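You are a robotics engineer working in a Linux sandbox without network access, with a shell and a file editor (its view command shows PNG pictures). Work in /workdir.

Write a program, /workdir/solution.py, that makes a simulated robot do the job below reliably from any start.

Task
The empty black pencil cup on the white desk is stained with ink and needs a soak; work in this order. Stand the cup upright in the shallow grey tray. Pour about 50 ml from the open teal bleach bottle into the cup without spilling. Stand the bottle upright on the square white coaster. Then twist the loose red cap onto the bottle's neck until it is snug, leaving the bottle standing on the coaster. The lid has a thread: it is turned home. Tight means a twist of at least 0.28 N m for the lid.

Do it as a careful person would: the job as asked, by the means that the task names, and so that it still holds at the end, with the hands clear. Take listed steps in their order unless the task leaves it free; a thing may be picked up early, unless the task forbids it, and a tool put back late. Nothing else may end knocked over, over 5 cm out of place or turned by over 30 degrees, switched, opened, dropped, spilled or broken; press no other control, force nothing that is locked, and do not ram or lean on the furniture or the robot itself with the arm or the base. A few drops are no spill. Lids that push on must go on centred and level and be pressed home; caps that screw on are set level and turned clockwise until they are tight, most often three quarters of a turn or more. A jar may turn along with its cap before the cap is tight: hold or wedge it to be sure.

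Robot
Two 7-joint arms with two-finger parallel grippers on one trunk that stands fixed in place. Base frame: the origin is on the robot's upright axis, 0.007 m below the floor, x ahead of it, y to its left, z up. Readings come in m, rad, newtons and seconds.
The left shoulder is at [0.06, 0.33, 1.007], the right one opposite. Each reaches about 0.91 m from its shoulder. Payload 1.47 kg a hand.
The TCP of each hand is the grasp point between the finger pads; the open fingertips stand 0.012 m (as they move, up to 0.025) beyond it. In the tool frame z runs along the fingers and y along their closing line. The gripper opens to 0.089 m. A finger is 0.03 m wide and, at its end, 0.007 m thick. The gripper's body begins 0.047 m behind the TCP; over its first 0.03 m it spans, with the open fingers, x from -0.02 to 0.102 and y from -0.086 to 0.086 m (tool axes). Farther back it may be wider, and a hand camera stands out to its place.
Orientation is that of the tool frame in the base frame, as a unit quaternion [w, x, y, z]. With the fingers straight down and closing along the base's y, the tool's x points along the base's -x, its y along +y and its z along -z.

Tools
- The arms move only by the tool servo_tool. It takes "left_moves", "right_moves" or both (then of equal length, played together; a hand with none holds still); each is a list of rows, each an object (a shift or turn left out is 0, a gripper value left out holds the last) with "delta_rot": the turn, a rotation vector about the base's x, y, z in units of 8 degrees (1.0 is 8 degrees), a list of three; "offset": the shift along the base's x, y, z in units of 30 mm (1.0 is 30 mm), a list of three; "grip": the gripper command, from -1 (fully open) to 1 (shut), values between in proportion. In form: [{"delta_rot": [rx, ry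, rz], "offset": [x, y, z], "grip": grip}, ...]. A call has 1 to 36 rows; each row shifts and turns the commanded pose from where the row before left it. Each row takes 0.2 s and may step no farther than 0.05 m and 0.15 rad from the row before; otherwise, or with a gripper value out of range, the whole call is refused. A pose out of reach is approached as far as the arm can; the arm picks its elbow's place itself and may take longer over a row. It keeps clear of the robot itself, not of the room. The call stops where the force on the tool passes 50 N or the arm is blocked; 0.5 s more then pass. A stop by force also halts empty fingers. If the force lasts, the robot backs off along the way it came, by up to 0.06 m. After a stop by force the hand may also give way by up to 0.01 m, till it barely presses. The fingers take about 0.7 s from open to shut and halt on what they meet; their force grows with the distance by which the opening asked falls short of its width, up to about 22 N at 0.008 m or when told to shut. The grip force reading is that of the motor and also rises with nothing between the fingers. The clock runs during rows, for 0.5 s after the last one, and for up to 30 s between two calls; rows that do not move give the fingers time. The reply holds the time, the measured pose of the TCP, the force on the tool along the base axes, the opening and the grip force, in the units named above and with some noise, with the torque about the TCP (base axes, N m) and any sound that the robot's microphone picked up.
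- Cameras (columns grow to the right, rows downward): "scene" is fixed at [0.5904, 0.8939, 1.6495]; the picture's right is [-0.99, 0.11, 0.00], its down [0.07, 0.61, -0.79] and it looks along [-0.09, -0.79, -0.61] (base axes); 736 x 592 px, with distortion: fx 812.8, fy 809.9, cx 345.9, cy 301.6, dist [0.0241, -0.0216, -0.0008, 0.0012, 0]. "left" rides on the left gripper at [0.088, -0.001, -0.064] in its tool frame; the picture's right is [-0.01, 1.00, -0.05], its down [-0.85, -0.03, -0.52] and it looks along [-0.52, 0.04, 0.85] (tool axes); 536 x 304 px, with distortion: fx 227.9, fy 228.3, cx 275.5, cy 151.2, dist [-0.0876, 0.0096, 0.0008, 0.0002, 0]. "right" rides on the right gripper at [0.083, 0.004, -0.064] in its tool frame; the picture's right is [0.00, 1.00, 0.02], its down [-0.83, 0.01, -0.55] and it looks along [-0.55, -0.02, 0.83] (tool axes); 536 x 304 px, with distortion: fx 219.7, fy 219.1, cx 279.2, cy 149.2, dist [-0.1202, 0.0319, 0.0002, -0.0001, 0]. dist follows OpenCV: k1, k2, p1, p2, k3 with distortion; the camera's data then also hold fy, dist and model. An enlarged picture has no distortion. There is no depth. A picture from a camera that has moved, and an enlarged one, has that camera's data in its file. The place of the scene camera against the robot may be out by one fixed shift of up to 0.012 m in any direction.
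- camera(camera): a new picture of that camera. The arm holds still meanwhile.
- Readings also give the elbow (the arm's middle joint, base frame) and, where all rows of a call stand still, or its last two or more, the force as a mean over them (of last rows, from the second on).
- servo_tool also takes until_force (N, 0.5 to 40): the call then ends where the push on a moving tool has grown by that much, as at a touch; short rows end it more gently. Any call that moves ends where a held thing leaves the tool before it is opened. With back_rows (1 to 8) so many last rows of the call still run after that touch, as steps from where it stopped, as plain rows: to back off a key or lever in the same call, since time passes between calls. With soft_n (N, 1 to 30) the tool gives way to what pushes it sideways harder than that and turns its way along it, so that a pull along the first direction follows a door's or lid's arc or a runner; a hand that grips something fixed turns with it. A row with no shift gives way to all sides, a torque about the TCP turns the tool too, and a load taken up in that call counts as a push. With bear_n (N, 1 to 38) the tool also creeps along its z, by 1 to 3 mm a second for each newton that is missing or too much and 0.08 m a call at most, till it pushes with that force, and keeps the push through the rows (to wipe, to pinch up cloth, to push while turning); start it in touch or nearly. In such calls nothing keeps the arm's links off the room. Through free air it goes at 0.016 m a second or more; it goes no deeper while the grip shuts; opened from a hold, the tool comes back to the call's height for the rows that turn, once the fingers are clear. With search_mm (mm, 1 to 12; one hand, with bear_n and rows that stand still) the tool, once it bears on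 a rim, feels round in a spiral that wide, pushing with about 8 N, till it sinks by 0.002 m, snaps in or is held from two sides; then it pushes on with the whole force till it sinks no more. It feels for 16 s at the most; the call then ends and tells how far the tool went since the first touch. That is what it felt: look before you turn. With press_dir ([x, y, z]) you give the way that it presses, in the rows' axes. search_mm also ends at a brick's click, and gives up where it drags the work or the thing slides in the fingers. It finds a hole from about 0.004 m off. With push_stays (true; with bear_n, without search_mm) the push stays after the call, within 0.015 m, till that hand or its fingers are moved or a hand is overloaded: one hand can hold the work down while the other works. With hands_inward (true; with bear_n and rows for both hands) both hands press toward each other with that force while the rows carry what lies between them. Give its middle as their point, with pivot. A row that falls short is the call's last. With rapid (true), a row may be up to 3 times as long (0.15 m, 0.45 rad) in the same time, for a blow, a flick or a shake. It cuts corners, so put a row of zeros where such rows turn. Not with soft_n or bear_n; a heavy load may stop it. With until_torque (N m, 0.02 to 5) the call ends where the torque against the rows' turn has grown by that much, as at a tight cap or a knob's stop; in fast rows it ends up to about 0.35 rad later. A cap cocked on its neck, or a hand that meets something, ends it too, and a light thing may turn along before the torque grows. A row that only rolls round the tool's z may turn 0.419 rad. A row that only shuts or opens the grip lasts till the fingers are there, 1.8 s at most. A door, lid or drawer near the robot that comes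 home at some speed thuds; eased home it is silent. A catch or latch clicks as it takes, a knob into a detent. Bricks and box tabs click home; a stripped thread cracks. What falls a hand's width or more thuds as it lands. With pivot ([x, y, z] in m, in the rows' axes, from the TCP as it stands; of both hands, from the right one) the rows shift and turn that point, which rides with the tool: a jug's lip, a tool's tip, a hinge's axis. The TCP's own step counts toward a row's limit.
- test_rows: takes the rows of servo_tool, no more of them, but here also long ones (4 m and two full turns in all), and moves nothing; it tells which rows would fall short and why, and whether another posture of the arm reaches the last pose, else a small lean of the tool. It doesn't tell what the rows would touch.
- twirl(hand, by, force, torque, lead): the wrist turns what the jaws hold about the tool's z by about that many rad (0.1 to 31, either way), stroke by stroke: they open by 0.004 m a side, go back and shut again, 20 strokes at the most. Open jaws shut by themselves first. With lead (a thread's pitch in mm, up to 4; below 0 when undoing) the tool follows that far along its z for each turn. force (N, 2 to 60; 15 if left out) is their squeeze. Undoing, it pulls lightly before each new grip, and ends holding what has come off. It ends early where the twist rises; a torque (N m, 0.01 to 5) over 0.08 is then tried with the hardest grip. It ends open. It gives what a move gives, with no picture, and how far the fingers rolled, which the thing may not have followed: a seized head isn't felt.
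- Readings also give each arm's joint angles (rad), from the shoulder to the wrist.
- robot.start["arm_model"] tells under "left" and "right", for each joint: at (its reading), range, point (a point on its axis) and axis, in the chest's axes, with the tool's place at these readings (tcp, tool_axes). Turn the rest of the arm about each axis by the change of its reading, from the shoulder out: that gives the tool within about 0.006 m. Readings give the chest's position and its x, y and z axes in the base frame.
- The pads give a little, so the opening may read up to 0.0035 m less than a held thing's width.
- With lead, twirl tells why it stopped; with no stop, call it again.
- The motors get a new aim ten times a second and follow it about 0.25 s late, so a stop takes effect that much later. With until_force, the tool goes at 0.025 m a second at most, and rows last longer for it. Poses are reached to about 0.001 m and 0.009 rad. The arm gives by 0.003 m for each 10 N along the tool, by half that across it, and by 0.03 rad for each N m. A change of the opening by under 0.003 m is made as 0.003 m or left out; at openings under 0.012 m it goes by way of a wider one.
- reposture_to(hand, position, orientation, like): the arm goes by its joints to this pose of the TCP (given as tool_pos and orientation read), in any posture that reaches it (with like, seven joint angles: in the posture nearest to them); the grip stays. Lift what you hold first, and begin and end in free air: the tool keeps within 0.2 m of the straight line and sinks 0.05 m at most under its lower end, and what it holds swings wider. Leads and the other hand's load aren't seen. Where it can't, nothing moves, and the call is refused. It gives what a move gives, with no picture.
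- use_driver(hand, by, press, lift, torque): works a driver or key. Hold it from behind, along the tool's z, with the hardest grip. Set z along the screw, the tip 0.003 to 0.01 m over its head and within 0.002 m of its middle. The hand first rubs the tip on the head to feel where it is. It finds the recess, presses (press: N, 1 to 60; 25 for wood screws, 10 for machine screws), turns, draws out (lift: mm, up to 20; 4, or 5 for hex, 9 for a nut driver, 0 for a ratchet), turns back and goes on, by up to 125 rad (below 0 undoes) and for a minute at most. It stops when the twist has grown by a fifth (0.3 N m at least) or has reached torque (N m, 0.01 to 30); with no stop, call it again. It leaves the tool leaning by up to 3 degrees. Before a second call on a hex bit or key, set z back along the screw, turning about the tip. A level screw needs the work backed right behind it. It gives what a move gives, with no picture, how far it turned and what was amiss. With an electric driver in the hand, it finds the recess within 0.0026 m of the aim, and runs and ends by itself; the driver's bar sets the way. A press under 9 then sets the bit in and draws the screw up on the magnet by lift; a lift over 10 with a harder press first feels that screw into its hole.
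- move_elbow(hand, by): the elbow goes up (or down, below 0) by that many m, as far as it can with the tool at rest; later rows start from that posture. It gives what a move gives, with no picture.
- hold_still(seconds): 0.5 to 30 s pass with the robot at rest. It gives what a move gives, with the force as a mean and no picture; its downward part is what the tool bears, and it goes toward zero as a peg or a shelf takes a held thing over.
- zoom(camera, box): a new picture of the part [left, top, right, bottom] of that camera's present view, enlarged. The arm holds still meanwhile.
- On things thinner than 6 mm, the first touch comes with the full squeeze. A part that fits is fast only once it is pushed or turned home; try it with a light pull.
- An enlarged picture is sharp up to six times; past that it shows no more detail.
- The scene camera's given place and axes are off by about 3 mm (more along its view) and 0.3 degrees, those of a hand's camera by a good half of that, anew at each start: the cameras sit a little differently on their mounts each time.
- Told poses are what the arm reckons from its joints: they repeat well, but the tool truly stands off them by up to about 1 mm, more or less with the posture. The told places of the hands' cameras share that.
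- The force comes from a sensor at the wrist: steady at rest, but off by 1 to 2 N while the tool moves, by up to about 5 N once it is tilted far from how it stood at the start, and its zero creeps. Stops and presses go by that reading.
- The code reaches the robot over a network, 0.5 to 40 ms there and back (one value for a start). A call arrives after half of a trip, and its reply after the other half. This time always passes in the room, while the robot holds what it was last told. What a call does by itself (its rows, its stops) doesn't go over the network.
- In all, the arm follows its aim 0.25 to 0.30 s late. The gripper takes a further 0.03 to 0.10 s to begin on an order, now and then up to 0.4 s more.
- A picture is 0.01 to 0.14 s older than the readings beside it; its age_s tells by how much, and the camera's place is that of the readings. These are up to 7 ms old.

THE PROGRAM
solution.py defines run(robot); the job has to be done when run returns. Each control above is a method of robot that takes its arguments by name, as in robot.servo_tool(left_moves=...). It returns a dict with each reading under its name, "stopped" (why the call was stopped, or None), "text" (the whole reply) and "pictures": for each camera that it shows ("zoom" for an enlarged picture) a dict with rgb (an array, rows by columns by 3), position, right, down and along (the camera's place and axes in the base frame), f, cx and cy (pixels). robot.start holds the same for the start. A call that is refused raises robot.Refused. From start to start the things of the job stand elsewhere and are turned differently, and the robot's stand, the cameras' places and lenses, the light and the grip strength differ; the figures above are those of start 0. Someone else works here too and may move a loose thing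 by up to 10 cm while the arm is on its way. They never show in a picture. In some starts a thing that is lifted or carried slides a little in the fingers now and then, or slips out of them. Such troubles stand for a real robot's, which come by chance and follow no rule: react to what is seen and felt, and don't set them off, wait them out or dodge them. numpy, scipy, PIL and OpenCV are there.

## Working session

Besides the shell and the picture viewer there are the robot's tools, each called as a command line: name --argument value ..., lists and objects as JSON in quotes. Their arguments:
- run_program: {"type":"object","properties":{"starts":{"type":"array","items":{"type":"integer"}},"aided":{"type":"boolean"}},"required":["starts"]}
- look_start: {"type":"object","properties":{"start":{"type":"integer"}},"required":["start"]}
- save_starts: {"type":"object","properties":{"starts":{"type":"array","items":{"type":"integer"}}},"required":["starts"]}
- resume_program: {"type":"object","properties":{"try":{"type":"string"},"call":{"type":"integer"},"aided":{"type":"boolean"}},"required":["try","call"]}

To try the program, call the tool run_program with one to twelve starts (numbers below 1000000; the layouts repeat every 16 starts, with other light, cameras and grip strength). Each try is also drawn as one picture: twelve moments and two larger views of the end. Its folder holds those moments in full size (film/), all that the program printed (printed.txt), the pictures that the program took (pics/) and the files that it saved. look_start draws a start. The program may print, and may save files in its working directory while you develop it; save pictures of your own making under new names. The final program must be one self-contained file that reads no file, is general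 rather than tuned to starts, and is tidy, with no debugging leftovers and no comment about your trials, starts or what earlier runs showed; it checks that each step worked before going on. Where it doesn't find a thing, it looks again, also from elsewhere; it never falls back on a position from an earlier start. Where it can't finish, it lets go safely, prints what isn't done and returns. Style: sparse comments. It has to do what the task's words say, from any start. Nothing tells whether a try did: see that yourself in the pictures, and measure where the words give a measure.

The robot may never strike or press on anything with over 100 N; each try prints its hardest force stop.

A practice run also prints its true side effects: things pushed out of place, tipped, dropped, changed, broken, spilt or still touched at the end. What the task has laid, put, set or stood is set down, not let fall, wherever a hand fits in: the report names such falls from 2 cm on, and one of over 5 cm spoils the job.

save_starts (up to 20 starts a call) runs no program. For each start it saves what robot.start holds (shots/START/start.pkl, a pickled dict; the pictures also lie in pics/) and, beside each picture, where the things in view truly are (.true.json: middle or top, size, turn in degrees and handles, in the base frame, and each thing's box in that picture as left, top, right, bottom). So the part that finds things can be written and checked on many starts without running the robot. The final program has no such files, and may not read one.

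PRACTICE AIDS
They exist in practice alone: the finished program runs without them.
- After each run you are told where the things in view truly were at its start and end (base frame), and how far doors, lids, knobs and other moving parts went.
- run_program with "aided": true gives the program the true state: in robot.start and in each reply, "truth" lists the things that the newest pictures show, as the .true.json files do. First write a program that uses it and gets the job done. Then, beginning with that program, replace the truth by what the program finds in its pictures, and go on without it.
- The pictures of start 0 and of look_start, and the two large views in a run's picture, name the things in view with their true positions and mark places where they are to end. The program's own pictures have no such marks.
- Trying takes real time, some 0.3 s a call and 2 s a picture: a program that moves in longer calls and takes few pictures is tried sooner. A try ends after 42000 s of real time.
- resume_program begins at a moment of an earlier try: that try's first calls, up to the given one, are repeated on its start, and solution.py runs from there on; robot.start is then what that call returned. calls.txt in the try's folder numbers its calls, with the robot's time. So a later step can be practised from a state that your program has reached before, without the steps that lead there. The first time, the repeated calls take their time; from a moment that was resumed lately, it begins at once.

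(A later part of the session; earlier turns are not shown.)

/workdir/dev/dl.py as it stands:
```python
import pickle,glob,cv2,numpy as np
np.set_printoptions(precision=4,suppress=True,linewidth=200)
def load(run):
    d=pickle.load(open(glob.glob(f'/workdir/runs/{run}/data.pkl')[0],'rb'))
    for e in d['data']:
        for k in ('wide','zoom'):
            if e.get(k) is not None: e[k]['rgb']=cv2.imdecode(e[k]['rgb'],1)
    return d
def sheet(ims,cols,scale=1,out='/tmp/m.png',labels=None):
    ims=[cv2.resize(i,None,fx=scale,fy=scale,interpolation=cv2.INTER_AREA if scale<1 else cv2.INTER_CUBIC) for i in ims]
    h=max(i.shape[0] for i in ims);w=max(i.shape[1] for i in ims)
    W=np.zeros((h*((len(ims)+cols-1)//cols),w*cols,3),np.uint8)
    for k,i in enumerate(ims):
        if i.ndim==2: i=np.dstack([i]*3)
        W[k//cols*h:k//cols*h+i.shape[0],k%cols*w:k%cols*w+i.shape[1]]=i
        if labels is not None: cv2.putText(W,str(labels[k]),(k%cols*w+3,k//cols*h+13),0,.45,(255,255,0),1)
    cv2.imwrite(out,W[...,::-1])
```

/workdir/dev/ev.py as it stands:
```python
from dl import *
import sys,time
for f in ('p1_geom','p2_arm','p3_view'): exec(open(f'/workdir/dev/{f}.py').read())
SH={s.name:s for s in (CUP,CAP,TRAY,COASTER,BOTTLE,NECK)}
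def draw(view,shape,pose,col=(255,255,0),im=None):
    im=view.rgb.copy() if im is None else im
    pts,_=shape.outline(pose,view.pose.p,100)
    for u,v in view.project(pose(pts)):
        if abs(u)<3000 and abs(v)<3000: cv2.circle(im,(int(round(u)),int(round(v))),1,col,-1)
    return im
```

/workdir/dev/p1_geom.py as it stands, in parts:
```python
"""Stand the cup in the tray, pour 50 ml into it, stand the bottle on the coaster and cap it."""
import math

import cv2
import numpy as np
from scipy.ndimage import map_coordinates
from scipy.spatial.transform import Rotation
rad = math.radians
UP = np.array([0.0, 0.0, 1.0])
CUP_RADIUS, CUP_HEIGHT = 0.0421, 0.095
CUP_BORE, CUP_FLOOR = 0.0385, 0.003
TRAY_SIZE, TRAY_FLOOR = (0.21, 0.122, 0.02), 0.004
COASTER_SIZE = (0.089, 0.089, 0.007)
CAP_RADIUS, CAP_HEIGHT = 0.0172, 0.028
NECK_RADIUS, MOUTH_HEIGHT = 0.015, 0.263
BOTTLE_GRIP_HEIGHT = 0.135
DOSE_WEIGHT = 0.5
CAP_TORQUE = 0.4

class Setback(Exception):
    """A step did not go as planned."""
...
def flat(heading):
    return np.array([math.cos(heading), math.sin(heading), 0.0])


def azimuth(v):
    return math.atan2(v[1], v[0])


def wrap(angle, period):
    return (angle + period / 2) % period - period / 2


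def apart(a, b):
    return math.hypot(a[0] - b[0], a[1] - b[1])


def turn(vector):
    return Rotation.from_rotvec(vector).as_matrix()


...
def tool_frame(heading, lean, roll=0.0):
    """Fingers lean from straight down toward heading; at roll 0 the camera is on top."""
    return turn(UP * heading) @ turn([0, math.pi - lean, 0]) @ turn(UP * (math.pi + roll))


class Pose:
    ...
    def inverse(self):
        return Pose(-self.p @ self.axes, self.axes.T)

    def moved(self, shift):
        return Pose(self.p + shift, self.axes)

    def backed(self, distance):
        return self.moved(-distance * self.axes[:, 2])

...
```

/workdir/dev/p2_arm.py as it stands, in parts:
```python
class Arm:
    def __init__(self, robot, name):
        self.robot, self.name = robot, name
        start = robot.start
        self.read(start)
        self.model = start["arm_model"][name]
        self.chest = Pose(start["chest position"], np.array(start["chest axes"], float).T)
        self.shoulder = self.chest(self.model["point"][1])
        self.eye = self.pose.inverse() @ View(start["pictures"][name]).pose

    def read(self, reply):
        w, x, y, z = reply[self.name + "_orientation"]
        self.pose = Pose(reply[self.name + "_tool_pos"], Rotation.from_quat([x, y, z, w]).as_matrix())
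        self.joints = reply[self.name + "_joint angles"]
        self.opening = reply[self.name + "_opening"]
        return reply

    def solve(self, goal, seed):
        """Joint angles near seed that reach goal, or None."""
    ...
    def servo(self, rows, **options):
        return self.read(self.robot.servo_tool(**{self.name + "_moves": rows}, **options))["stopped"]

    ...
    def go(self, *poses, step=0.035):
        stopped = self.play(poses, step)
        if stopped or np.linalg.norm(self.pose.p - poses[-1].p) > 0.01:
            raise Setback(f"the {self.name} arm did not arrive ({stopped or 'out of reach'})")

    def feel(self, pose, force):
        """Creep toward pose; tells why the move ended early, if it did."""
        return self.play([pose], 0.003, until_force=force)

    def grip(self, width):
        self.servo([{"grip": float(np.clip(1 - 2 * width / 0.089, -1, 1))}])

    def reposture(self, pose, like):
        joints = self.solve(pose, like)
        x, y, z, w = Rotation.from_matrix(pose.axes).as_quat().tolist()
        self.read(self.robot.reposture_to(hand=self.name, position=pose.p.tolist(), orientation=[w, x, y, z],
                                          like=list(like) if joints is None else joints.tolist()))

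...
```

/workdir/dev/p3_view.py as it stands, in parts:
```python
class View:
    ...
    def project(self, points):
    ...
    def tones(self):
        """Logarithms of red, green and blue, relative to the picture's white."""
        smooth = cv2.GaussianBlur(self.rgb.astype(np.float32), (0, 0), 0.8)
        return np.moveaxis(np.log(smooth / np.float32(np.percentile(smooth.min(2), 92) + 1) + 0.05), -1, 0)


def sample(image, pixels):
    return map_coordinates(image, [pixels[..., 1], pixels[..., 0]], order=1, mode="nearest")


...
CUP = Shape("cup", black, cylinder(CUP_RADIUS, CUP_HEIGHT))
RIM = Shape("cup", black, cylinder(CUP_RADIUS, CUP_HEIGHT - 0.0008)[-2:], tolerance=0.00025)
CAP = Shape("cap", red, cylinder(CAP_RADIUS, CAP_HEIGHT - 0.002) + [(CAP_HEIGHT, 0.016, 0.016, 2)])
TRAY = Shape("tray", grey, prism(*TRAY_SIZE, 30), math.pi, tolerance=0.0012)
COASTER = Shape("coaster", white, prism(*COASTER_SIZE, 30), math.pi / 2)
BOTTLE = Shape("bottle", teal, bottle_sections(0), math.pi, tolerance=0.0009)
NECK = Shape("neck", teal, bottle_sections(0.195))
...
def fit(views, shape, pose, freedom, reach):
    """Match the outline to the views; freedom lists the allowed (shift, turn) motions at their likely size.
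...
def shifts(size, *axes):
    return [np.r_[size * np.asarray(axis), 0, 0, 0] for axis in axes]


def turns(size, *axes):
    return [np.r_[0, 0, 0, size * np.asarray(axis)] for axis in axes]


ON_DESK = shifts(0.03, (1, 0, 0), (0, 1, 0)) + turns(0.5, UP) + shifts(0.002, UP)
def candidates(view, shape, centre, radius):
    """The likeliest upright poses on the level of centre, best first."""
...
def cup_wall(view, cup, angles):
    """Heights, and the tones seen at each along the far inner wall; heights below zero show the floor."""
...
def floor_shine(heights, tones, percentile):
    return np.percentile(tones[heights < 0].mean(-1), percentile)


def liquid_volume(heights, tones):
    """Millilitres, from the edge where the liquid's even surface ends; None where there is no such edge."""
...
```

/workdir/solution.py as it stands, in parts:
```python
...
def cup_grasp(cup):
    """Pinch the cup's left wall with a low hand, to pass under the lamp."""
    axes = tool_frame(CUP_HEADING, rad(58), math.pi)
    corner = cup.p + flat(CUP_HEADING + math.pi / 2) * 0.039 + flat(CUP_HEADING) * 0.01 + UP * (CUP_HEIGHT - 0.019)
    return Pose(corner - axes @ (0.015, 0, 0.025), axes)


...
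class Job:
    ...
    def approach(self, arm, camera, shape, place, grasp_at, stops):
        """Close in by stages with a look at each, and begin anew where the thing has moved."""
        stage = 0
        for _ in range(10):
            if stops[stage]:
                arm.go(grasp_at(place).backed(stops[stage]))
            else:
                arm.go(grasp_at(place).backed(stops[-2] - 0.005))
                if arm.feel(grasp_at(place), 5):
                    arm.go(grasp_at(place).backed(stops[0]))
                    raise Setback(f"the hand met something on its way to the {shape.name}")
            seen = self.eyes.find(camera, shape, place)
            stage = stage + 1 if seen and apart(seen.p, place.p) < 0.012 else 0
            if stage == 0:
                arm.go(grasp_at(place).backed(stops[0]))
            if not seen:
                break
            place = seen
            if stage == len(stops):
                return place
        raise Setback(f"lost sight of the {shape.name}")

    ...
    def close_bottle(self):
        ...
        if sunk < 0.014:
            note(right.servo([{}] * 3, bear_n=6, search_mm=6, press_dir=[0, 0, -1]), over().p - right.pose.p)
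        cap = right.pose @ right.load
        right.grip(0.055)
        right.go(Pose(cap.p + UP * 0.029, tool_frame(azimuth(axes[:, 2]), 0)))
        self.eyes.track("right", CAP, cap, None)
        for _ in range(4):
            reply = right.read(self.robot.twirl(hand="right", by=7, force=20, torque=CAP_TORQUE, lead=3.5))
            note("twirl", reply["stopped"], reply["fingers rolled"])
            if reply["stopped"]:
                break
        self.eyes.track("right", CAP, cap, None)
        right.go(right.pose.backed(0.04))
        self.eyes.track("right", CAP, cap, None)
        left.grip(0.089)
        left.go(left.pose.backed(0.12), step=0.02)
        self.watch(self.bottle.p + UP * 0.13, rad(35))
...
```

```bash
cd /workdir/dev; cp p5_job.py old_job_aided.py; python3 - <<'EOF'
s=open('p1_geom.py').read()
s=s.replace("0.0385, 0.003\n","0.0385, 0.0026\n").replace("DOSE_WEIGHT = 0.5\nCAP_TORQUE = 0.4","DOSE_ML, ML_PER_NEWTON = 50, 100\nCAP_TORQUE = 0.42").replace("import math\n","import math\nimport time\n")
open('p1_geom.py','w').write(s)
s=open('p3_view.py').read()
s+='''

def room_around(view, centre):
    """A function that tells how far points over the desk are from the things round centre."""
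    offsets = np.moveaxis(np.mgrid[-0.15:0.15:0.002, -0.15:0.15:0.002, :1][..., 0], 0, -1)
    r, g, b = (sample(tone, view.project(centre + offsets)) for tone in view.tones())
    taken = (np.ptp([r, g, b], axis=0) > 0.45) | (g < -1.0)
    taken = binary_opening(taken & (np.linalg.norm(offsets, axis=-1) > CAP_RADIUS + 0.008), iterations=2)
    tall = binary_propagation(binary_opening(taken & (b - g > 0.25), iterations=5), mask=taken)
    low_gap, tall_gap = (0.002 * (distance_transform_edt(~mask) - distance_transform_edt(mask)).T for mask in (taken, tall))

    def room(points):
        cells, height = (points - centre + 0.15)[:, :2] / 0.002, points[:, 2] - centre[2]
        return np.minimum(sample(low_gap, cells) + 2 * np.maximum(height - 0.045, 0),
                          sample(tall_gap, cells) + np.maximum(height - 0.115, 0))

    return room


class Eye:
    """A hand's camera."""

    def __init__(self, arm):
        self.arm = arm
        self.lens = View(arm.robot.start["pictures"][arm.name])
        self.mount = arm.pose.inverse() @ self.lens.pose

    def view(self):
        return View(self.arm.robot.camera(camera=self.arm.name)["pictures"][self.arm.name])

    def close_up(self, shape, pose, margin):
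        self.lens.pose = self.arm.pose @ self.mount
        pixels = self.lens.project(pose(shape.points + margin * shape.normals)).reshape(-1, 2)
        box = np.clip([pixels.min(0), pixels.max(0)], 0, self.lens.size).astype(int)
        if min(box[1] - box[0]) < 16:
            return self.view()
        return View(self.arm.robot.zoom(camera=self.arm.name, box=box.ravel().tolist())["pictures"]["zoom"])

    def measure(self, shape, pose, freedom, reach=0.012):
        return fit([self.close_up(shape, pose, reach + 0.004)], shape, pose, freedom, reach)

    def locate(self, shape, centre, radius, expected=None, least=0.4):
        """The pose of a thing that stands on the level of centre, or None."""
        best, share = self.measure(shape, expected, ON_DESK) if expected else (None, 0.0)
        if share < 0.55:
            view = self.view()
            rough = [(score, *fit([view], shape, pose, ON_DESK, 0.008))
                     for score, pose in candidates(view, shape, centre, radius)]
            for _, pose, _ in sorted(rough, key=lambda each: -each[0] * each[2])[:2]:
                pose, found = self.measure(shape, pose, ON_DESK, 0.008)
                if found > max(share, 0.5):
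                    best, share = pose, found
                    break
        return Pose([*best.p[:2], centre[2]], best.axes) if share >= least else None
'''
open('p3_view.py','w').write(s)
s=open('p1_geom.py').read()
s=s.replace("import map_coordinates","import binary_opening, binary_propagation, distance_transform_edt, map_coordinates")
open('p1_geom.py','w').write(s)
s=open('p2_arm.py').read()
s=s.replace("""        self.eye = self.pose.inverse() @ View(start["pictures"][name]).pose
""","""        self.eye = Eye(self)
        self.posture = None
        self.held = self.load = self.taken_at = None
        self.release_width, self.way_out = 0.089, 0.0
""")
s=s.replace("""        self.opening = reply[self.name + "_opening"]
""","""        self.opening = reply[self.name + "_opening"]
        self.clock = reply["clock"]
""")
a=s.index("    def reposture(")
s=s[:a]+'''    def grasp(self, shape, place, widths):
        self.release_width = self.opening
        self.grip(0)
        if not widths[0] < self.opening < widths[1]:
            raise Setback(f"the fingers did not close on the {shape.name}")
        self.held, self.least_width = shape, widths[0]
        self.load, self.taken_at = self.pose.inverse() @ place, self.pose

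    def holds(self, shape):
        return self.held is shape and self.opening > self.least_width

    def bearing(self, place, axes):
        """The tool pose, turned about like axes, that has its load upright at place."""
        righting = np.cross(axes @ self.load.axes[:, 2], UP)
        axes = turn(righting / max(1.0, np.linalg.norm(righting) / 0.3)) @ axes
        return Pose(place - axes @ self.load.p, axes)

    def set_down(self, goal):
        """Lower the load until it bears on something at the expected height."""
        above = self.pose
        touched = self.feel(goal.moved(-UP * 0.014), 3.5)
        if not self.holds(self.held):
            raise Setback(f"the {self.held.name} left the fingers")
        if not touched or self.pose.p[2] > goal.p[2] + 0.008:
            self.go(above, step=0.01)
            raise Setback(f"the {self.held.name} did not come down where expected")

    def release(self):
        self.held = None
        self.grip(self.release_width)

    def withdraw(self):
        distance, self.way_out = self.way_out, 0.0
        if distance:
            self.release()
            self.go(self.pose.backed(distance), step=0.018)

    def adopt(self, posture, pose):
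        if posture is self.posture:
            return self.go(pose)
        x, y, z, w = Rotation.from_matrix(pose.axes).as_quat().tolist()
        outward = math.copysign(0.08, self.shoulder[1])
        for shift in ((0, 0, 0), (0, outward, 0), (-0.04, 2 * outward, 0.04)):
            joints = self.solve(pose.moved(shift), posture)
            try:
                reply = self.robot.reposture_to(hand=self.name, position=(pose.p + shift).tolist(), orientation=[w, x, y, z],
                                                like=list(posture) if joints is None else joints.tolist())
            except self.robot.Refused:
                continue
            if not self.read(reply)["stopped"]:
                self.posture = posture
                return None
        raise Setback(f"the {self.name} arm could not change its posture")

    def weigh(self):
        return -self.read(self.robot.hold_still(seconds=0.5))[self.name + "_mean force"][2]

    def viewpoint(self, target, height, heading, slant):
        """A tool pose whose camera looks at target from that height, no flatter than the reach demands."""
        right = flat(heading - math.pi / 2)
        for angle in np.arange(slant, rad(60), rad(4)):
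            along = flat(heading) * math.sin(angle) - UP * math.cos(angle)
            eye = Pose(target - along * (height - target[2]) / math.cos(angle),
                       np.array([right, np.cross(along, right), along]).T)
            pose = eye @ self.eye.mount.inverse()
            if self.solve(pose.moved(flat(heading) * 0.025), self.posture) is not None:
                return pose
        raise Setback(f"the {self.name} camera cannot be brought to look")
'''
s=s.replace("self.release_width, self.way_out = 0.089, 0.0","self.release_width, self.least_width, self.way_out = 0.089, 0.0, 0.0")
open('p2_arm.py','w').write(s)
EOF
cat > p5_job.py <<'EOF'


RIGHT_POSTURE = (0.0, 0.0, 0.0, 1.8, 0.0, 1.3, 0.0)
CUP_POSTURE = (-0.9, 0.7, 1.3, 2.3, -2.0, 0.9, -1.2)
BOTTLE_POSTURE = (0.3, 0.3, 0.5, 2.2, -2.2, 1.06, -0.7)
CUP_HEADING = rad(12)
CUP_LOOKOUT = Pose((0.5, 0.26, 1.15), tool_frame(CUP_HEADING, rad(38), math.pi))
CUP_CARRY, BOTTLE_CARRY = 0.035, 0.025
CAP_OPENING = 0.052
HAND_CORNERS = np.array([(x, side * y, z) for side in (-1, 1) for xs, y, z in (
    ((-0.015, 0.015), 0.033, 0.021), ((-0.015, 0.015), 0.039, -0.015), ((-0.018, 0.018), 0.055, -0.03),
    ((-0.02, 0.02), 0.074, -0.05), ((-0.022, 0.037), 0.05, -0.047), ((-0.056, 0.111), 0.025, -0.07)) for x in xs])


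def cup_grasp(cup):
    """Pinch the cup's left wall with a low hand, to pass under the lamp."""
    axes = tool_frame(CUP_HEADING, rad(58), math.pi)
    corner = cup.p + flat(CUP_HEADING + math.pi / 2) * 0.039 + flat(CUP_HEADING) * 0.01 + UP * (CUP_HEIGHT - 0.019)
    return Pose(corner - axes @ (0.015, 0, 0.025), axes)


def cap_grasp(cap, heading, lean):
    tips = cap.p + UP * (0.006 + 0.015 * math.sin(lean)) + flat(heading) * 0.003
    return Pose(tips, tool_frame(heading, lean)).backed(0.023)


def in_fingers(tool):
    """The ways in which a held thing can move between the pads."""
    x, y, z = tool.axes.T
    return shifts(0.02, x, z) + shifts(0.004, y) + turns(0.2, y) + turns(0.06, x, z)


class Job:
    def __init__(self, robot):
        self.robot = robot
        self.left, self.right = Arm(robot, "left"), Arm(robot, "right")
        self.desk = 0.75
        self.places = {}
        self.rest = self.flow_tilt = self.dry = None
        self.tilt = self.poured = 0.0
        self.cap_seated = False

    def watch(self, target, aside=0.0):
        target = np.array([target[0], target[1] - aside, self.desk])
        heading = azimuth(target - self.right.shoulder) / 2
        self.right.go(self.right.viewpoint(target, self.desk + 0.5, heading, 0.0))

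    def look(self, eye, shape, lift=0.0, everywhere=False):
        last = self.places.get(shape)
        if everywhere or not last:
            place = eye.locate(shape, np.array([0.68, eye.arm.pose.p[1], self.desk + lift]), 0.4)
        else:
            last = last.moved(UP * (self.desk + lift - last.p[2]))
            place = eye.locate(shape, last.p, 0.15, last)
        if place:
            self.places[shape] = place
        return place

    def find(self, shape, lift=0.0):
        """Look from where the right hand is, then from other places along the desk."""
        place = self.look(self.right.eye, shape, lift)
        for y in (-0.15, -0.38, 0.05):
            if not place:
                self.watch((0.68, y))
                place = self.look(self.right.eye, shape, lift, everywhere=True)
        if not place:
            raise Setback(f"the {shape.name} is not to be seen standing on the desk")
        return place

    def confirm(self, eye, shape, lift=0.0):
        before, place = self.places[shape], self.look(eye, shape, lift)
        if not place or apart(place.p, before.p) > 0.013:
            raise Setback(f"the {shape.name} is no longer where it was")
        return place

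    def check_load(self, arm, eye):
        """Measure how the held thing now sits in the fingers."""
        shape = arm.held
        if not arm.holds(shape):
            raise Setback(f"the {shape.name} left the fingers")
        guess = arm.pose @ arm.load
        view = eye.close_up(shape, guess, 0.025)
        pose, share = max((fit([view], shape, guess, in_fingers(arm.pose), reach) for reach in (0.006, 0.013, 0.028)),
                          key=lambda each: each[1])
        if share < 0.3:
            raise Setback(f"the {shape.name} cannot be made out in the fingers")
        arm.load = arm.pose.inverse() @ pose
        self.places[shape] = Pose(pose.p, turn(UP * pose.yaw))

    def approach(self, arm, eye, shape, grasp_at, stops):
        """Close in by stages, looking at each whether the thing is still there."""
        arm.release_width = arm.opening
        too_deep = (arm.pose.p - grasp_at(self.places[shape]).backed(stops[0]).p) @ arm.pose.axes[:, 2]
        if too_deep > 0.01:
            arm.go(arm.pose.backed(too_deep))
        for distance in stops:
            arm.way_out = stops[0] - distance
            arm.go(grasp_at(self.places[shape]).backed(distance))
            self.confirm(eye, shape)
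        grasp = grasp_at(self.places[shape])
        arm.way_out = stops[0]
        arm.go(grasp.backed(stops[-1] - 0.005))
        if arm.feel(grasp, 5):
            if np.linalg.norm(arm.pose.p - grasp.p) > 0.004:
                raise Setback(f"the hand met something on its way to the {shape.name}")
            arm.go(arm.pose.backed(0.004))
        return self.confirm(eye, shape)

    def survey(self):
        """Find the desk's height from two views of the bottle."""
        self.right.adopt(RIGHT_POSTURE, Pose((0.55, -0.12, 1.16), tool_frame(rad(10), rad(32))))
        self.watch(self.find(BOTTLE).p)
        bottle = self.find(BOTTLE)
        views = [self.right.eye.close_up(BOTTLE, bottle, 0.02)]
        self.watch(bottle.p, aside=0.2)
        views.append(self.right.eye.close_up(BOTTLE, bottle, 0.025))
        bottle, share = fit(views, BOTTLE, bottle, ON_DESK + shifts(0.03, UP), 0.02)
        if share < 0.5:
            raise Setback("two views of the bottle disagree")
        self.desk, self.places[BOTTLE] = bottle.p[2], bottle

    def take_cup(self):
        left = self.left
        self.watch(self.places[BOTTLE].p)
        tray = self.find(TRAY)
        left.adopt(CUP_POSTURE, CUP_LOOKOUT)
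        if not self.look(left.eye, CUP):
            self.find(CUP)
        self.watch(tray.p, aside=0.18)
        left.grip(0.022)
        cup = self.approach(left, left.eye, CUP, cup_grasp, (0.12, 0.055))
        left.grasp(CUP, cup, (0.0012, 0.014))
        # The lamp leaves little headroom, so the cup rises while it comes forward.
        gap = np.linalg.norm(np.maximum(abs(tray.inverse()(cup.p)) - np.divide(TRAY_SIZE, 2), 0)) - CUP_RADIUS
        run_up = np.clip(gap - 0.01, 0, 0.06)
        left.go(left.pose.moved(UP * (0.04 - run_up / 2)), left.pose.moved(UP * 0.04 - flat(0.1) * run_up), step=0.012)

    def place_cup(self):
        left = self.left
        if not left.holds(CUP):
            self.take_cup()
        for _ in range(4):
            self.check_load(left, left.eye)
            goal = left.bearing(self.find(TRAY).p + UP * TRAY_FLOOR, left.taken_at.axes)
            if apart(goal.p, left.pose.p) < 0.006:
                break
            above = goal.moved(UP * (CUP_CARRY - TRAY_FLOOR))
            left.go(left.pose.moved(UP * max(0.0, above.p[2] - left.pose.p[2])), above, step=0.02)
        else:
            raise Setback("the cup does not come to rest over the tray")
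        left.set_down(goal)
        left.way_out = 0.09
        left.withdraw()
        left.go(CUP_LOOKOUT.moved((0, 0.07, 0)))
        along, across, _ = self.find(TRAY).inverse()(self.find(CUP, TRAY_FLOOR).p)
        if abs(along) > 0.045 or abs(across) > 0.014:
            raise Setback("the cup is not in the middle of the tray")

    def side_heading(self, place):
        return azimuth(place - self.left.shoulder) + rad(25)

    def swivel_needed(self, bottle):
        return wrap(self.side_heading(bottle.p) - bottle.yaw, math.pi)

    def bottle_grasp(self, bottle):
        swivel = self.swivel_needed(bottle)
        if not rad(-24) < swivel < rad(18):
            raise Setback("the bottle's wide side faces the hand")
        heading = self.side_heading(bottle.p) - np.clip(swivel, rad(-16), rad(10))
        return Pose(bottle.p + UP * BOTTLE_GRIP_HEIGHT, tool_frame(heading, math.pi / 2, math.pi)).backed(0.002)

    def face_bottle(self):
        """Swivel the bottle by its neck until the left hand can span it."""
        right = self.right
        for _ in range(3):
            self.watch(self.places[BOTTLE].p)
            bottle = self.find(BOTTLE)
            swivel = self.swivel_needed(bottle)
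            if right.held or rad(-14) < swivel < rad(9):
                return
            axes = tool_frame(azimuth(bottle.p - right.shoulder) - swivel / 2, 0)
            right.grip(0.07)
            self.approach(right, right.eye, BOTTLE, lambda place: Pose(place.p + UP * 0.254, axes), (0.05,))
            right.grasp(NECK, bottle, (0.024, 0.038))
            right.go(Pose(right.pose.p, turn(UP * swivel) @ axes))
            self.places[BOTTLE] = Pose(bottle.p, turn(UP * swivel) @ bottle.axes)
            right.withdraw()

    def take_bottle(self):
        left = self.left
        self.face_bottle()
        if left.posture is not BOTTLE_POSTURE:
            left.adopt(BOTTLE_POSTURE, Pose((0.52, 0.26, 1.14), tool_frame(rad(10), math.pi / 2, math.pi)))
            left.go(self.bottle_grasp(self.places[BOTTLE]).backed(0.15).moved((0, 0.1, 0.06)))
        left.grip(0.089)
        self.confirm(self.right.eye, BOTTLE)
        bottle = self.approach(left, self.right.eye, BOTTLE, self.bottle_grasp, (0.13, 0.072))
        empty = left.weigh()
        left.grasp(BOTTLE, bottle, (0.055, 0.078))
        left.go(left.pose.moved(UP * BOTTLE_CARRY), step=0.007)
        if self.flow_tilt is None:
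            # A fuller bottle starts to run sooner; begin a few degrees short of that.
            self.flow_tilt = rad(93.5 - 2.3 * np.clip(left.weigh() - empty, 2.5, 10))
        cup = self.places[CUP].p
        self.rest = np.array([(bottle.p[0] + cup[0]) / 2, cup[1] - 0.17, self.desk])

    def pour_pose(self, tilt):
        """The mouth swings from the resting place to just over the cup, the bottle's foot clear of the desk."""
        heading = self.side_heading(self.rest)
        across = flat(heading + math.pi / 2)
        axes = turn(-flat(heading) * tilt) @ tool_frame(heading, math.pi / 2, math.pi)
        cos, sin = math.cos(tilt), math.sin(tilt)
        mouth = self.places[CUP].p - across * (0.012 + NECK_RADIUS * cos)
        mouth += (self.rest - mouth) * max(0.0, 1 - tilt / rad(50)) ** 1.5
        mouth[2] = self.desk + max(TRAY_FLOOR + CUP_HEIGHT + 0.012 + 0.045 * cos + NECK_RADIUS * sin,
                                   BOTTLE_CARRY + MOUTH_HEIGHT * cos + 0.045 * sin,
                                   BOTTLE_CARRY + (MOUTH_HEIGHT - BOTTLE_GRIP_HEIGHT) * cos + 0.095 * sin)
        return Pose(mouth - axes @ self.left.load(UP * MOUTH_HEIGHT), axes)

    def tip(self, tilt, pace=rad(5)):
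        tilts = np.linspace(self.tilt, tilt, 2 + int(abs(tilt - self.tilt) / pace))[1:]
        try:
            self.left.go(*map(self.pour_pose, tilts), step=0.03 if len(tilts) > 1 else 0.015)
        finally:
            x, y, _ = self.left.pose.axes[2]
            self.tilt = math.atan2(abs(y), -x)

    def aim_neck(self, view):
        left = self.left
        guess = left.pose @ left.load
        pose, share = fit([view], NECK, guess, in_fingers(left.pose)[:2], 0.018)
        if share > 0.4 and np.linalg.norm(pose.p - guess.p) > 0.004:
            left.load = left.pose.inverse() @ pose

    def read_volume(self, wall):
        return liquid_volume(*wall) if floor_shine(*wall, 30) > self.dry[0] + 0.95 else None

    def inspect_cup(self):
        """Look into the cup at a slant, and return its exact pose in that view."""
        right = self.right
        target = self.places[CUP].p + UP * 0.05
        right.go(right.viewpoint(target, self.desk + 0.47, azimuth(target - right.shoulder), rad(24)))
        cup = self.confirm(right.eye, CUP, TRAY_FLOOR)
        view = right.eye.close_up(RIM, cup, 0.008)
        cup, share = fit([view], RIM, cup, ON_DESK[:2], 0.006)
        if share < 0.4:
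            raise Setback("the cup's rim cannot be made out")
        wall = cup_wall(view, cup, (-20, 40))
        self.dry = self.dry or (floor_shine(*wall, 30), floor_shine(*wall, 90))
        self.poured = self.read_volume(wall) or self.poured
        return cup

    def trickle(self, cup):
        """Tip in small steps until the level in the cup, or failing that the lost weight, makes the dose."""
        left, eye = self.left, self.right.eye
        before, wet = self.poured, self.poured > 0
        full, weights, levels = [], [], []
        tilt = self.flow_tilt
        while tilt < rad(104):
            tilt += rad(0.22 if wet else 0.7)
            self.tip(tilt, rad(2))
            self.flow_tilt = max(self.flow_tilt, tilt - rad(2))
            weights.append(left.weigh())
            view = eye.close_up(RIM, cup, 0.016)
            wall = cup_wall(view, cup, (5, 45))
            volume = self.read_volume(wall)
            if not wet or len(full) < 3:
                full.append(weights[-1])
            wet = wet or floor_shine(*wall, 90) > self.dry[1] + 0.6
            if volume:
                levels.append((left.clock, volume))
                clocks, volumes = np.array(levels[-3:]).T
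                rate = np.clip(np.polyfit(clocks, volumes, 1)[0], 1, 7) if len(clocks) > 1 else 3
                self.poured = np.mean(volumes + rate * (left.clock - clocks))
                wait = (DOSE_ML - self.poured) / rate - 1.0
                if wait < 1.8:
                    return time.sleep(max(wait, 0))
            elif len(weights) > len(full) + 2:
                self.poured = before + (np.mean(full) - np.mean(weights[-3:])) * ML_PER_NEWTON + 10
                if self.poured > DOSE_ML:
                    return None
            rim, share = fit([view], RIM, cup, ON_DESK[:2], 0.006)
            if share < 0.3 or apart(rim.p, cup.p) > 0.002:
                raise Setback("the cup has moved")
            self.aim_neck(view)
        raise Setback("too little runs from the bottle")

    def pour(self):
        left = self.left
        if not left.holds(BOTTLE):
            self.take_bottle()
        self.watch(self.places[BOTTLE].p, aside=0.15)
        self.check_load(left, self.right.eye)
        for _ in range(4):
            cup = self.inspect_cup()
            if self.poured > DOSE_ML - 7:
                return
            self.tip(0)
            try:
                self.tip(self.flow_tilt - rad(14))
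                self.check_load(left, self.right.eye)
                self.confirm(self.right.eye, RIM if False else CUP, TRAY_FLOOR) if False else None
                self.trickle(cup)
            finally:
                self.tip(0)
        raise Setback("the cup holds too little")

    def take_cap(self):
        right = self.right
        self.watch((0.7, self.rest[1]), aside=0.2)
        self.watch(self.find(CAP).p, aside=0.02)
        cap = self.find(CAP)
        room = room_around(right.eye.close_up(CAP, cap, 0.11), cap.p)

        def merit(choice):
            grasp = cap_grasp(cap, *choice)
            gap = min(room(grasp.backed(distance)(HAND_CORNERS)).min() for distance in (0, 0.02, 0.04))
            return min(gap, 0.015) - 0.004 * abs(choice[0] - rad(20)) - 0.008 * abs(choice[1] - rad(22))

        choices = [(rad(heading), rad(lean)) for heading in range(-20, 61, 10) for lean in (14, 22, 30, 38)]
        for choice in sorted(choices, key=merit, reverse=True):
            grasp = cap_grasp(cap, *choice).moved((0.015, 0, 0))
            if all(right.solve(grasp.backed(distance), RIGHT_POSTURE) is not None for distance in (0, 0.14)):
                break
        else:
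            raise Setback("the cap is out of reach")
        right.grip(CAP_OPENING)
        cap = self.approach(right, right.eye, CAP, lambda place: cap_grasp(place, *choice), (0.14, 0.045))
        right.grasp(CAP, cap, (0.026, 0.04))
        right.go(right.pose.moved(UP * 0.008), right.pose.backed(0.14), step=0.015)
        right.way_out = 0.0

    def stand_bottle(self):
        """The cap is fetched first: the right forearm passes low over the coaster on the way to it."""
        left, right = self.left, self.right
        if not left.holds(BOTTLE):
            self.take_bottle()
        if not right.holds(CAP):
            self.tip(0)
            self.take_cap()
        self.watch(self.rest, aside=0.17)
        coaster = self.find(COASTER)
        self.check_load(left, right.eye)
        spot = coaster.p + UP * COASTER_SIZE[2]
        axes = tool_frame(self.side_heading(spot), math.pi / 2, math.pi)
        foot = (left.pose @ left.load).p
        route = (foot[:2], (min(foot[0], spot[0]), spot[1]), spot[:2])
        left.go(*(left.bearing(np.array([x, y, spot[2] + 0.018]), axes) for x, y in route), step=0.015)
        self.watch(spot, aside=0.16)
        self.check_load(left, right.eye)
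        self.check_coaster()
        left.go(left.bearing(spot + UP * 0.012, axes))
        left.set_down(left.bearing(spot, axes))
        left.release()
        self.check_coaster()
        if apart(self.find(BOTTLE, COASTER_SIZE[2]).p, spot) > 0.014:
            raise Setback("the bottle is not in the middle of the coaster")

    def check_coaster(self):
        """The bottle hides much of the coaster: see a part of it in its place, or at least none elsewhere."""
        coaster, eye = self.places[COASTER], self.right.eye
        place, share = eye.measure(COASTER, coaster, ON_DESK)
        if share < 0.3:
            place = eye.locate(COASTER, coaster.p, 0.15) or coaster
        if apart(place.p, coaster.p) > 0.012:
            self.places[COASTER] = place
            raise Setback("the coaster is no longer where it was")

    def seat_cap(self):
        left, right = self.left, self.right
        bottle = self.places[BOTTLE]
        heading = azimuth(bottle.p - right.shoulder)
        axes = turn(UP * (heading - azimuth(right.taken_at.axes[:, 2]))) @ right.taken_at.axes
        right.go(right.bearing(bottle(UP * (MOUTH_HEIGHT + 0.03)) - flat(heading) * 0.06, axes))
        bottle, share = right.eye.measure(MOUTH, bottle, ON_DESK)
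        if share < 0.35:
            raise Setback("the bottle's mouth cannot be made out")
        mouth = np.array([*bottle.p[:2], self.desk + COASTER_SIZE[2] + MOUTH_HEIGHT])
        for height in (0.022, 0.01):
            self.check_load(right, right.eye)
            right.go(right.bearing(mouth + UP * height, axes), step=0.015)
        above = right.pose
        right.feel(above.moved(-UP * 0.042), 4)
        if above.p[2] - right.pose.p[2] < 0.024:
            right.servo([{}] * 3, bear_n=6, search_mm=6, press_dir=[0, 0, -1])
        if not 0.024 < above.p[2] - right.pose.p[2] < 0.041:
            right.go(above.moved(UP * 0.02), step=0.01)
            raise Setback("the cap did not go onto the neck")
        self.places[CAP] = Pose((right.pose @ right.load).p)
        self.cap_seated = True
        right.release_width, right.way_out = 0.06, 0.045
        right.release()

    def centre_on_cap(self):
        """Two looks a quarter turn apart give the cap's axis free of the camera's own offset."""
        right, cap = self.right, self.places[CAP]
        heading, seen = azimuth(cap.p - right.shoulder), []
        for roll in (-math.pi / 4, math.pi / 4):
            right.go(Pose(cap.p + UP * 0.029, tool_frame(heading + roll, 0)))
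            right.way_out = 0.045
            pose, share = right.eye.measure(CAP, cap, shifts(0.01, *np.eye(3)), 0.008)
            if share < 0.35:
                raise Setback("the cap cannot be made out on the neck")
            seen.append(pose.p)
        centre = (seen[0] + seen[1] + np.cross(UP, seen[1] - seen[0])) / 2
        right.go(Pose(centre + UP * 0.029, right.pose.axes))
        return centre

    def close_bottle(self):
        left, right = self.left, self.right
        if not self.cap_seated and not right.holds(CAP):
            left.withdraw()
            self.stand_bottle()
        if not left.holds(BOTTLE):
            left.grasp(BOTTLE, self.places[BOTTLE], (0.055, 0.078))
        if not self.cap_seated:
            self.seat_cap()
        loose = self.centre_on_cap()
        for _ in range(5):
            reply = right.read(self.robot.twirl(hand="right", by=7, force=20, torque=CAP_TORQUE, lead=3.5))
            if "torque asked" in (reply["stopped"] or "") and reply["fingers rolled"] < 0.2:
                break
        else:
            raise Setback("the cap does not come tight")
        right.eye.measure(CAP, Pose(loose), shifts(0.01, *np.eye(3)) + turns(0.1, *np.eye(3)[:2]), 0.008)
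        right.withdraw()
        left.withdraw()
        self.watch(self.places[BOTTLE].p, aside=0.16)
        self.confirm(right.eye, BOTTLE, COASTER_SIZE[2])

    def recover(self):
        """Draw back each hand that holds nothing it should keep."""
        for arm in (self.right, self.left):
            arm.read(self.robot.hold_still(seconds=0.5))
            if not any(map(arm.holds, (CUP, BOTTLE, CAP))):
                arm.held = None
                arm.withdraw()

    def let_go(self, arm):
        """Put what the hand holds back where it was taken, and draw back."""
        if arm.held and arm.holds(arm.held):
            if np.linalg.norm(arm.pose.p - arm.taken_at.p) > 0.005:
                arm.go(arm.taken_at.backed(0.14) if arm.held is CAP else arm.taken_at.moved(UP * 0.025), step=0.02)
                arm.feel(arm.taken_at.moved(-UP * 0.01), 3.5)
            arm.way_out = 0.09
        arm.withdraw()

    def attempt(self, action, *arguments):
        try:
            action(*arguments)
        except (Setback, self.robot.Refused) as trouble:
            print(f"Setback: {trouble}.")
            return False
        return True


def run(robot):
    job = Job(robot)
    steps = [(job.survey, "find the desk"), (job.place_cup, "stand the cup in the tray"),
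             (job.pour, "pour 50 ml into the cup"), (job.stand_bottle, "stand the bottle on the coaster"),
             (job.close_bottle, "twist the cap tight")]
    for index, (step, _) in enumerate(steps):
        for _ in range(5):
            if job.attempt(step):
                break
            job.attempt(job.recover)
        else:
            for arm in (job.right, job.left):
                job.attempt(job.let_go, arm)
            print("Not done: " + "; ".join(name for _, name in steps[index:]) + ".")
            return
    print(f"Done; the cup holds about {job.poured:.0f} ml.")
EOF
sed -i '/RIM if False/d' p5_job.py
cat > e7.py <<'EOF'
from ev import *
ims=[]
for r,ii in (('017_start3',(57,59,60)),('017_start6',(59,61,62))):
    D=load(r)['data']
    for i in ii:
        e=D[i]; Z=View(e['zoom']); T=Pose(*e['pose']); sh=SH[e['shape']]
        p,q=fit([Z],sh,T,shifts(0.01, *np.eye(3))+turns(.1,*np.eye(3)[:2]),.008); print(i,e['shape'],((p.p-T.p)*1e3).round(1),round(math.degrees(p.tilt),1),round(q,2)); ims.append(draw(Z,sh,p))
sheet(ims,3,.85)
EOF
python3 e7.py
```

```text
57 neck [0. 0. 0.] 0.0 0.0
59 cap [-0.1 -0.2 -1.4] 3.1 0.88
60 cap [ 0.1  0.3 -0.8] 0.5 0.88
59 neck [0. 0. 0.] 0.0 0.0
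61 cap [-5.5 -0.3 -4.1] 0.7 0.93
62 cap [-4.3  2.  -2.5] 0.7 0.89<string>:156: RuntimeWarning: Mean of empty slice.
numpy/_core/_methods.py:144: RuntimeWarning: invalid value encountered in scalar divide
  ret = ret.dtype.type(ret / rcount)
```

```bash
cd /workdir/dev && wc -l p*.py && cat p1_geom.py p2_arm.py
```

```text
   87 p1_geom.py
  140 p2_arm.py
  307 p3_view.py
  471 p5_job.py
 1005 total
"""Stand the cup in the tray, pour 50 ml into it, stand the bottle on the coaster and cap it."""
import math
import time

import cv2
import numpy as np
from scipy.ndimage import binary_opening, binary_propagation, distance_transform_edt, map_coordinates
from scipy.spatial.transform import Rotation

rad = math.radians
UP = np.array([0.0, 0.0, 1.0])

CUP_RADIUS, CUP_HEIGHT = 0.0421, 0.095
CUP_BORE, CUP_FLOOR = 0.0385, 0.0026
TRAY_SIZE, TRAY_FLOOR = (0.21, 0.122, 0.02), 0.004
COASTER_SIZE = (0.089, 0.089, 0.007)
CAP_RADIUS, CAP_HEIGHT = 0.0172, 0.028
NECK_RADIUS, MOUTH_HEIGHT = 0.015, 0.263
BOTTLE_GRIP_HEIGHT = 0.135
DOSE_ML, ML_PER_NEWTON = 50, 100
CAP_TORQUE = 0.42


class Setback(Exception):
    """A step did not go as planned."""


def unit(v):
    return np.asarray(v, float) / np.linalg.norm(v, axis=-1, keepdims=True)


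def flat(heading):
    return np.array([math.cos(heading), math.sin(heading), 0.0])


def azimuth(v):
    return math.atan2(v[1], v[0])


def wrap(angle, period):
    return (angle + period / 2) % period - period / 2


def apart(a, b):
    return math.hypot(a[0] - b[0], a[1] - b[1])


def turn(vector):
    return Rotation.from_rotvec(vector).as_matrix()


def turn_vector(matrix):
    return Rotation.from_matrix(matrix).as_rotvec()


def tool_frame(heading, lean, roll=0.0):
    """Fingers lean from straight down toward heading; at roll 0 the camera is on top."""
    return turn(UP * heading) @ turn([0, math.pi - lean, 0]) @ turn(UP * (math.pi + roll))


class Pose:
    def __init__(self, p, axes=None):
        self.p = np.array(p, float)
        self.axes = np.eye(3) if axes is None else axes

    def __call__(self, points):
        return np.asarray(points, float) @ self.axes.T + self.p

    def __matmul__(self, other):
        return Pose(self(other.p), self.axes @ other.axes)

    def inverse(self):
        return Pose(-self.p @ self.axes, self.axes.T)

    def moved(self, shift):
        return Pose(self.p + shift, self.axes)

    def backed(self, distance):
        return self.moved(-distance * self.axes[:, 2])

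    @property
    def yaw(self):
        return azimuth(self.axes[:, 0])

    @property
    def tilt(self):
        return math.acos(np.clip(self.axes[2, 2], -1, 1))


class Arm:
    def __init__(self, robot, name):
        self.robot, self.name = robot, name
        start = robot.start
        self.read(start)
        self.model = start["arm_model"][name]
        self.chest = Pose(start["chest position"], np.array(start["chest axes"], float).T)
        self.shoulder = self.chest(self.model["point"][1])
        self.eye = Eye(self)
        self.posture = None
        self.held = self.load = self.taken_at = None
        self.release_width, self.least_width, self.way_out = 0.089, 0.0, 0.0

    def read(self, reply):
        w, x, y, z = reply[self.name + "_orientation"]
        self.pose = Pose(reply[self.name + "_tool_pos"], Rotation.from_quat([x, y, z, w]).as_matrix())
        self.joints = reply[self.name + "_joint angles"]
        self.opening = reply[self.name + "_opening"]
        self.clock = reply["clock"]
        return reply

    def solve(self, goal, seed):
        """Joint angles near seed that reach goal, or None."""
        goal = self.chest.inverse() @ goal
        low, high = np.array(self.model["range"]).T + [[0.08], [-0.08]]
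        joints = np.array(seed, float)
        for _ in range(80):
            link, points, axes = Pose(np.zeros(3)), [], []
            for point, axis, angle in zip(self.model["point"], unit(self.model["axis"]), joints - self.model["at"]):
                points.append(link(point))
                axes.append(link.axes @ axis)
                link = link @ Pose(point, turn(axis * angle)) @ Pose(np.negative(point))
            tool = link @ Pose(self.model["tcp"], np.array(self.model["tool_axes"]).T)
            error = np.r_[goal.p - tool.p, 0.3 * turn_vector(goal.axes @ tool.axes.T)]
            if np.linalg.norm(error) < 2e-4:
                return joints
            jacobian = np.hstack([np.cross(axes, tool.p - points), 0.3 * np.array(axes)]).T
            step = jacobian.T @ np.linalg.solve(jacobian @ jacobian.T + 1e-4 * np.eye(6), error)
            joints = np.clip(joints + step * min(1.0, 0.3 / np.abs(step).max()), low, high)
        return None

    def servo(self, rows, **options):
        return self.read(self.robot.servo_tool(**{self.name + "_moves": rows}, **options))["stopped"]

    def play(self, poses, step, **options):
        rows, last = [], self.pose
        for pose in poses:
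            shift, swing = pose.p - last.p, turn_vector(pose.axes @ last.axes.T)
            count = max(1, math.ceil(np.linalg.norm(shift) / step), math.ceil(np.linalg.norm(swing) / 0.11))
            rows += [{"offset": (shift / count / 0.03).tolist(),
                      "delta_rot": (swing / count / rad(8)).tolist()}] * count
            last = pose
        for first in range(0, len(rows), 36):
            stopped = self.servo(rows[first:first + 36], **options)
            if stopped:
                return stopped
        return None

    def go(self, *poses, step=0.035):
        stopped = self.play(poses, step)
        if stopped or np.linalg.norm(self.pose.p - poses[-1].p) > 0.01:
            raise Setback(f"the {self.name} arm did not arrive ({stopped or 'out of reach'})")

    def feel(self, pose, force):
        """Creep toward pose; tells why the move ended early, if it did."""
        return self.play([pose], 0.003, until_force=force)

    def grip(self, width):
        self.servo([{"grip": float(np.clip(1 - 2 * width / 0.089, -1, 1))}])

    def grasp(self, shape, place, widths):
        self.release_width = self.opening
        self.grip(0)
        if not widths[0] < self.opening < widths[1]:
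            raise Setback(f"the fingers did not close on the {shape.name}")
        self.held, self.least_width = shape, widths[0]
        self.load, self.taken_at = self.pose.inverse() @ place, self.pose

    def holds(self, shape):
        return self.held is shape and self.opening > self.least_width

    def bearing(self, place, axes):
        """The tool pose, turned about like axes, that has its load upright at place."""
        righting = np.cross(axes @ self.load.axes[:, 2], UP)
        axes = turn(righting / max(1.0, np.linalg.norm(righting) / 0.3)) @ axes
        return Pose(place - axes @ self.load.p, axes)

    def set_down(self, goal):
        """Lower the load until it bears on something at the expected height."""
        above = self.pose
        touched = self.feel(goal.moved(-UP * 0.014), 3.5)
        if not self.holds(self.held):
            raise Setback(f"the {self.held.name} left the fingers")
        if not touched or self.pose.p[2] > goal.p[2] + 0.008:
            self.go(above, step=0.01)
            raise Setback(f"the {self.held.name} did not come down where expected")

    def release(self):
        self.held = None
        self.grip(self.release_width)

    def withdraw(self):
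        distance, self.way_out = self.way_out, 0.0
        if distance:
            self.release()
            self.go(self.pose.backed(distance), step=0.018)

    def adopt(self, posture, pose):
        if posture is self.posture:
            return self.go(pose)
        x, y, z, w = Rotation.from_matrix(pose.axes).as_quat().tolist()
        outward = math.copysign(0.08, self.shoulder[1])
        for shift in ((0, 0, 0), (0, outward, 0), (-0.04, 2 * outward, 0.04)):
            joints = self.solve(pose.moved(shift), posture)
            try:
                reply = self.robot.reposture_to(hand=self.name, position=(pose.p + shift).tolist(), orientation=[w, x, y, z],
                                                like=list(posture) if joints is None else joints.tolist())
            except self.robot.Refused:
                continue
            if not self.read(reply)["stopped"]:
                self.posture = posture
                return None
        raise Setback(f"the {self.name} arm could not change its posture")

    def weigh(self):
        return -self.read(self.robot.hold_still(seconds=0.5))[self.name + "_mean force"][2]

    def viewpoint(self, target, height, heading, slant):
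        """A tool pose whose camera looks at target from that height, no flatter than the reach demands."""
        right = flat(heading - math.pi / 2)
        for angle in np.arange(slant, rad(60), rad(4)):
            along = flat(heading) * math.sin(angle) - UP * math.cos(angle)
            eye = Pose(target - along * (height - target[2]) / math.cos(angle),
                       np.array([right, np.cross(along, right), along]).T)
            pose = eye @ self.eye.mount.inverse()
            if self.solve(pose.moved(flat(heading) * 0.025), self.posture) is not None:
                return pose
        raise Setback(f"the {self.name} camera cannot be brought to look")
```

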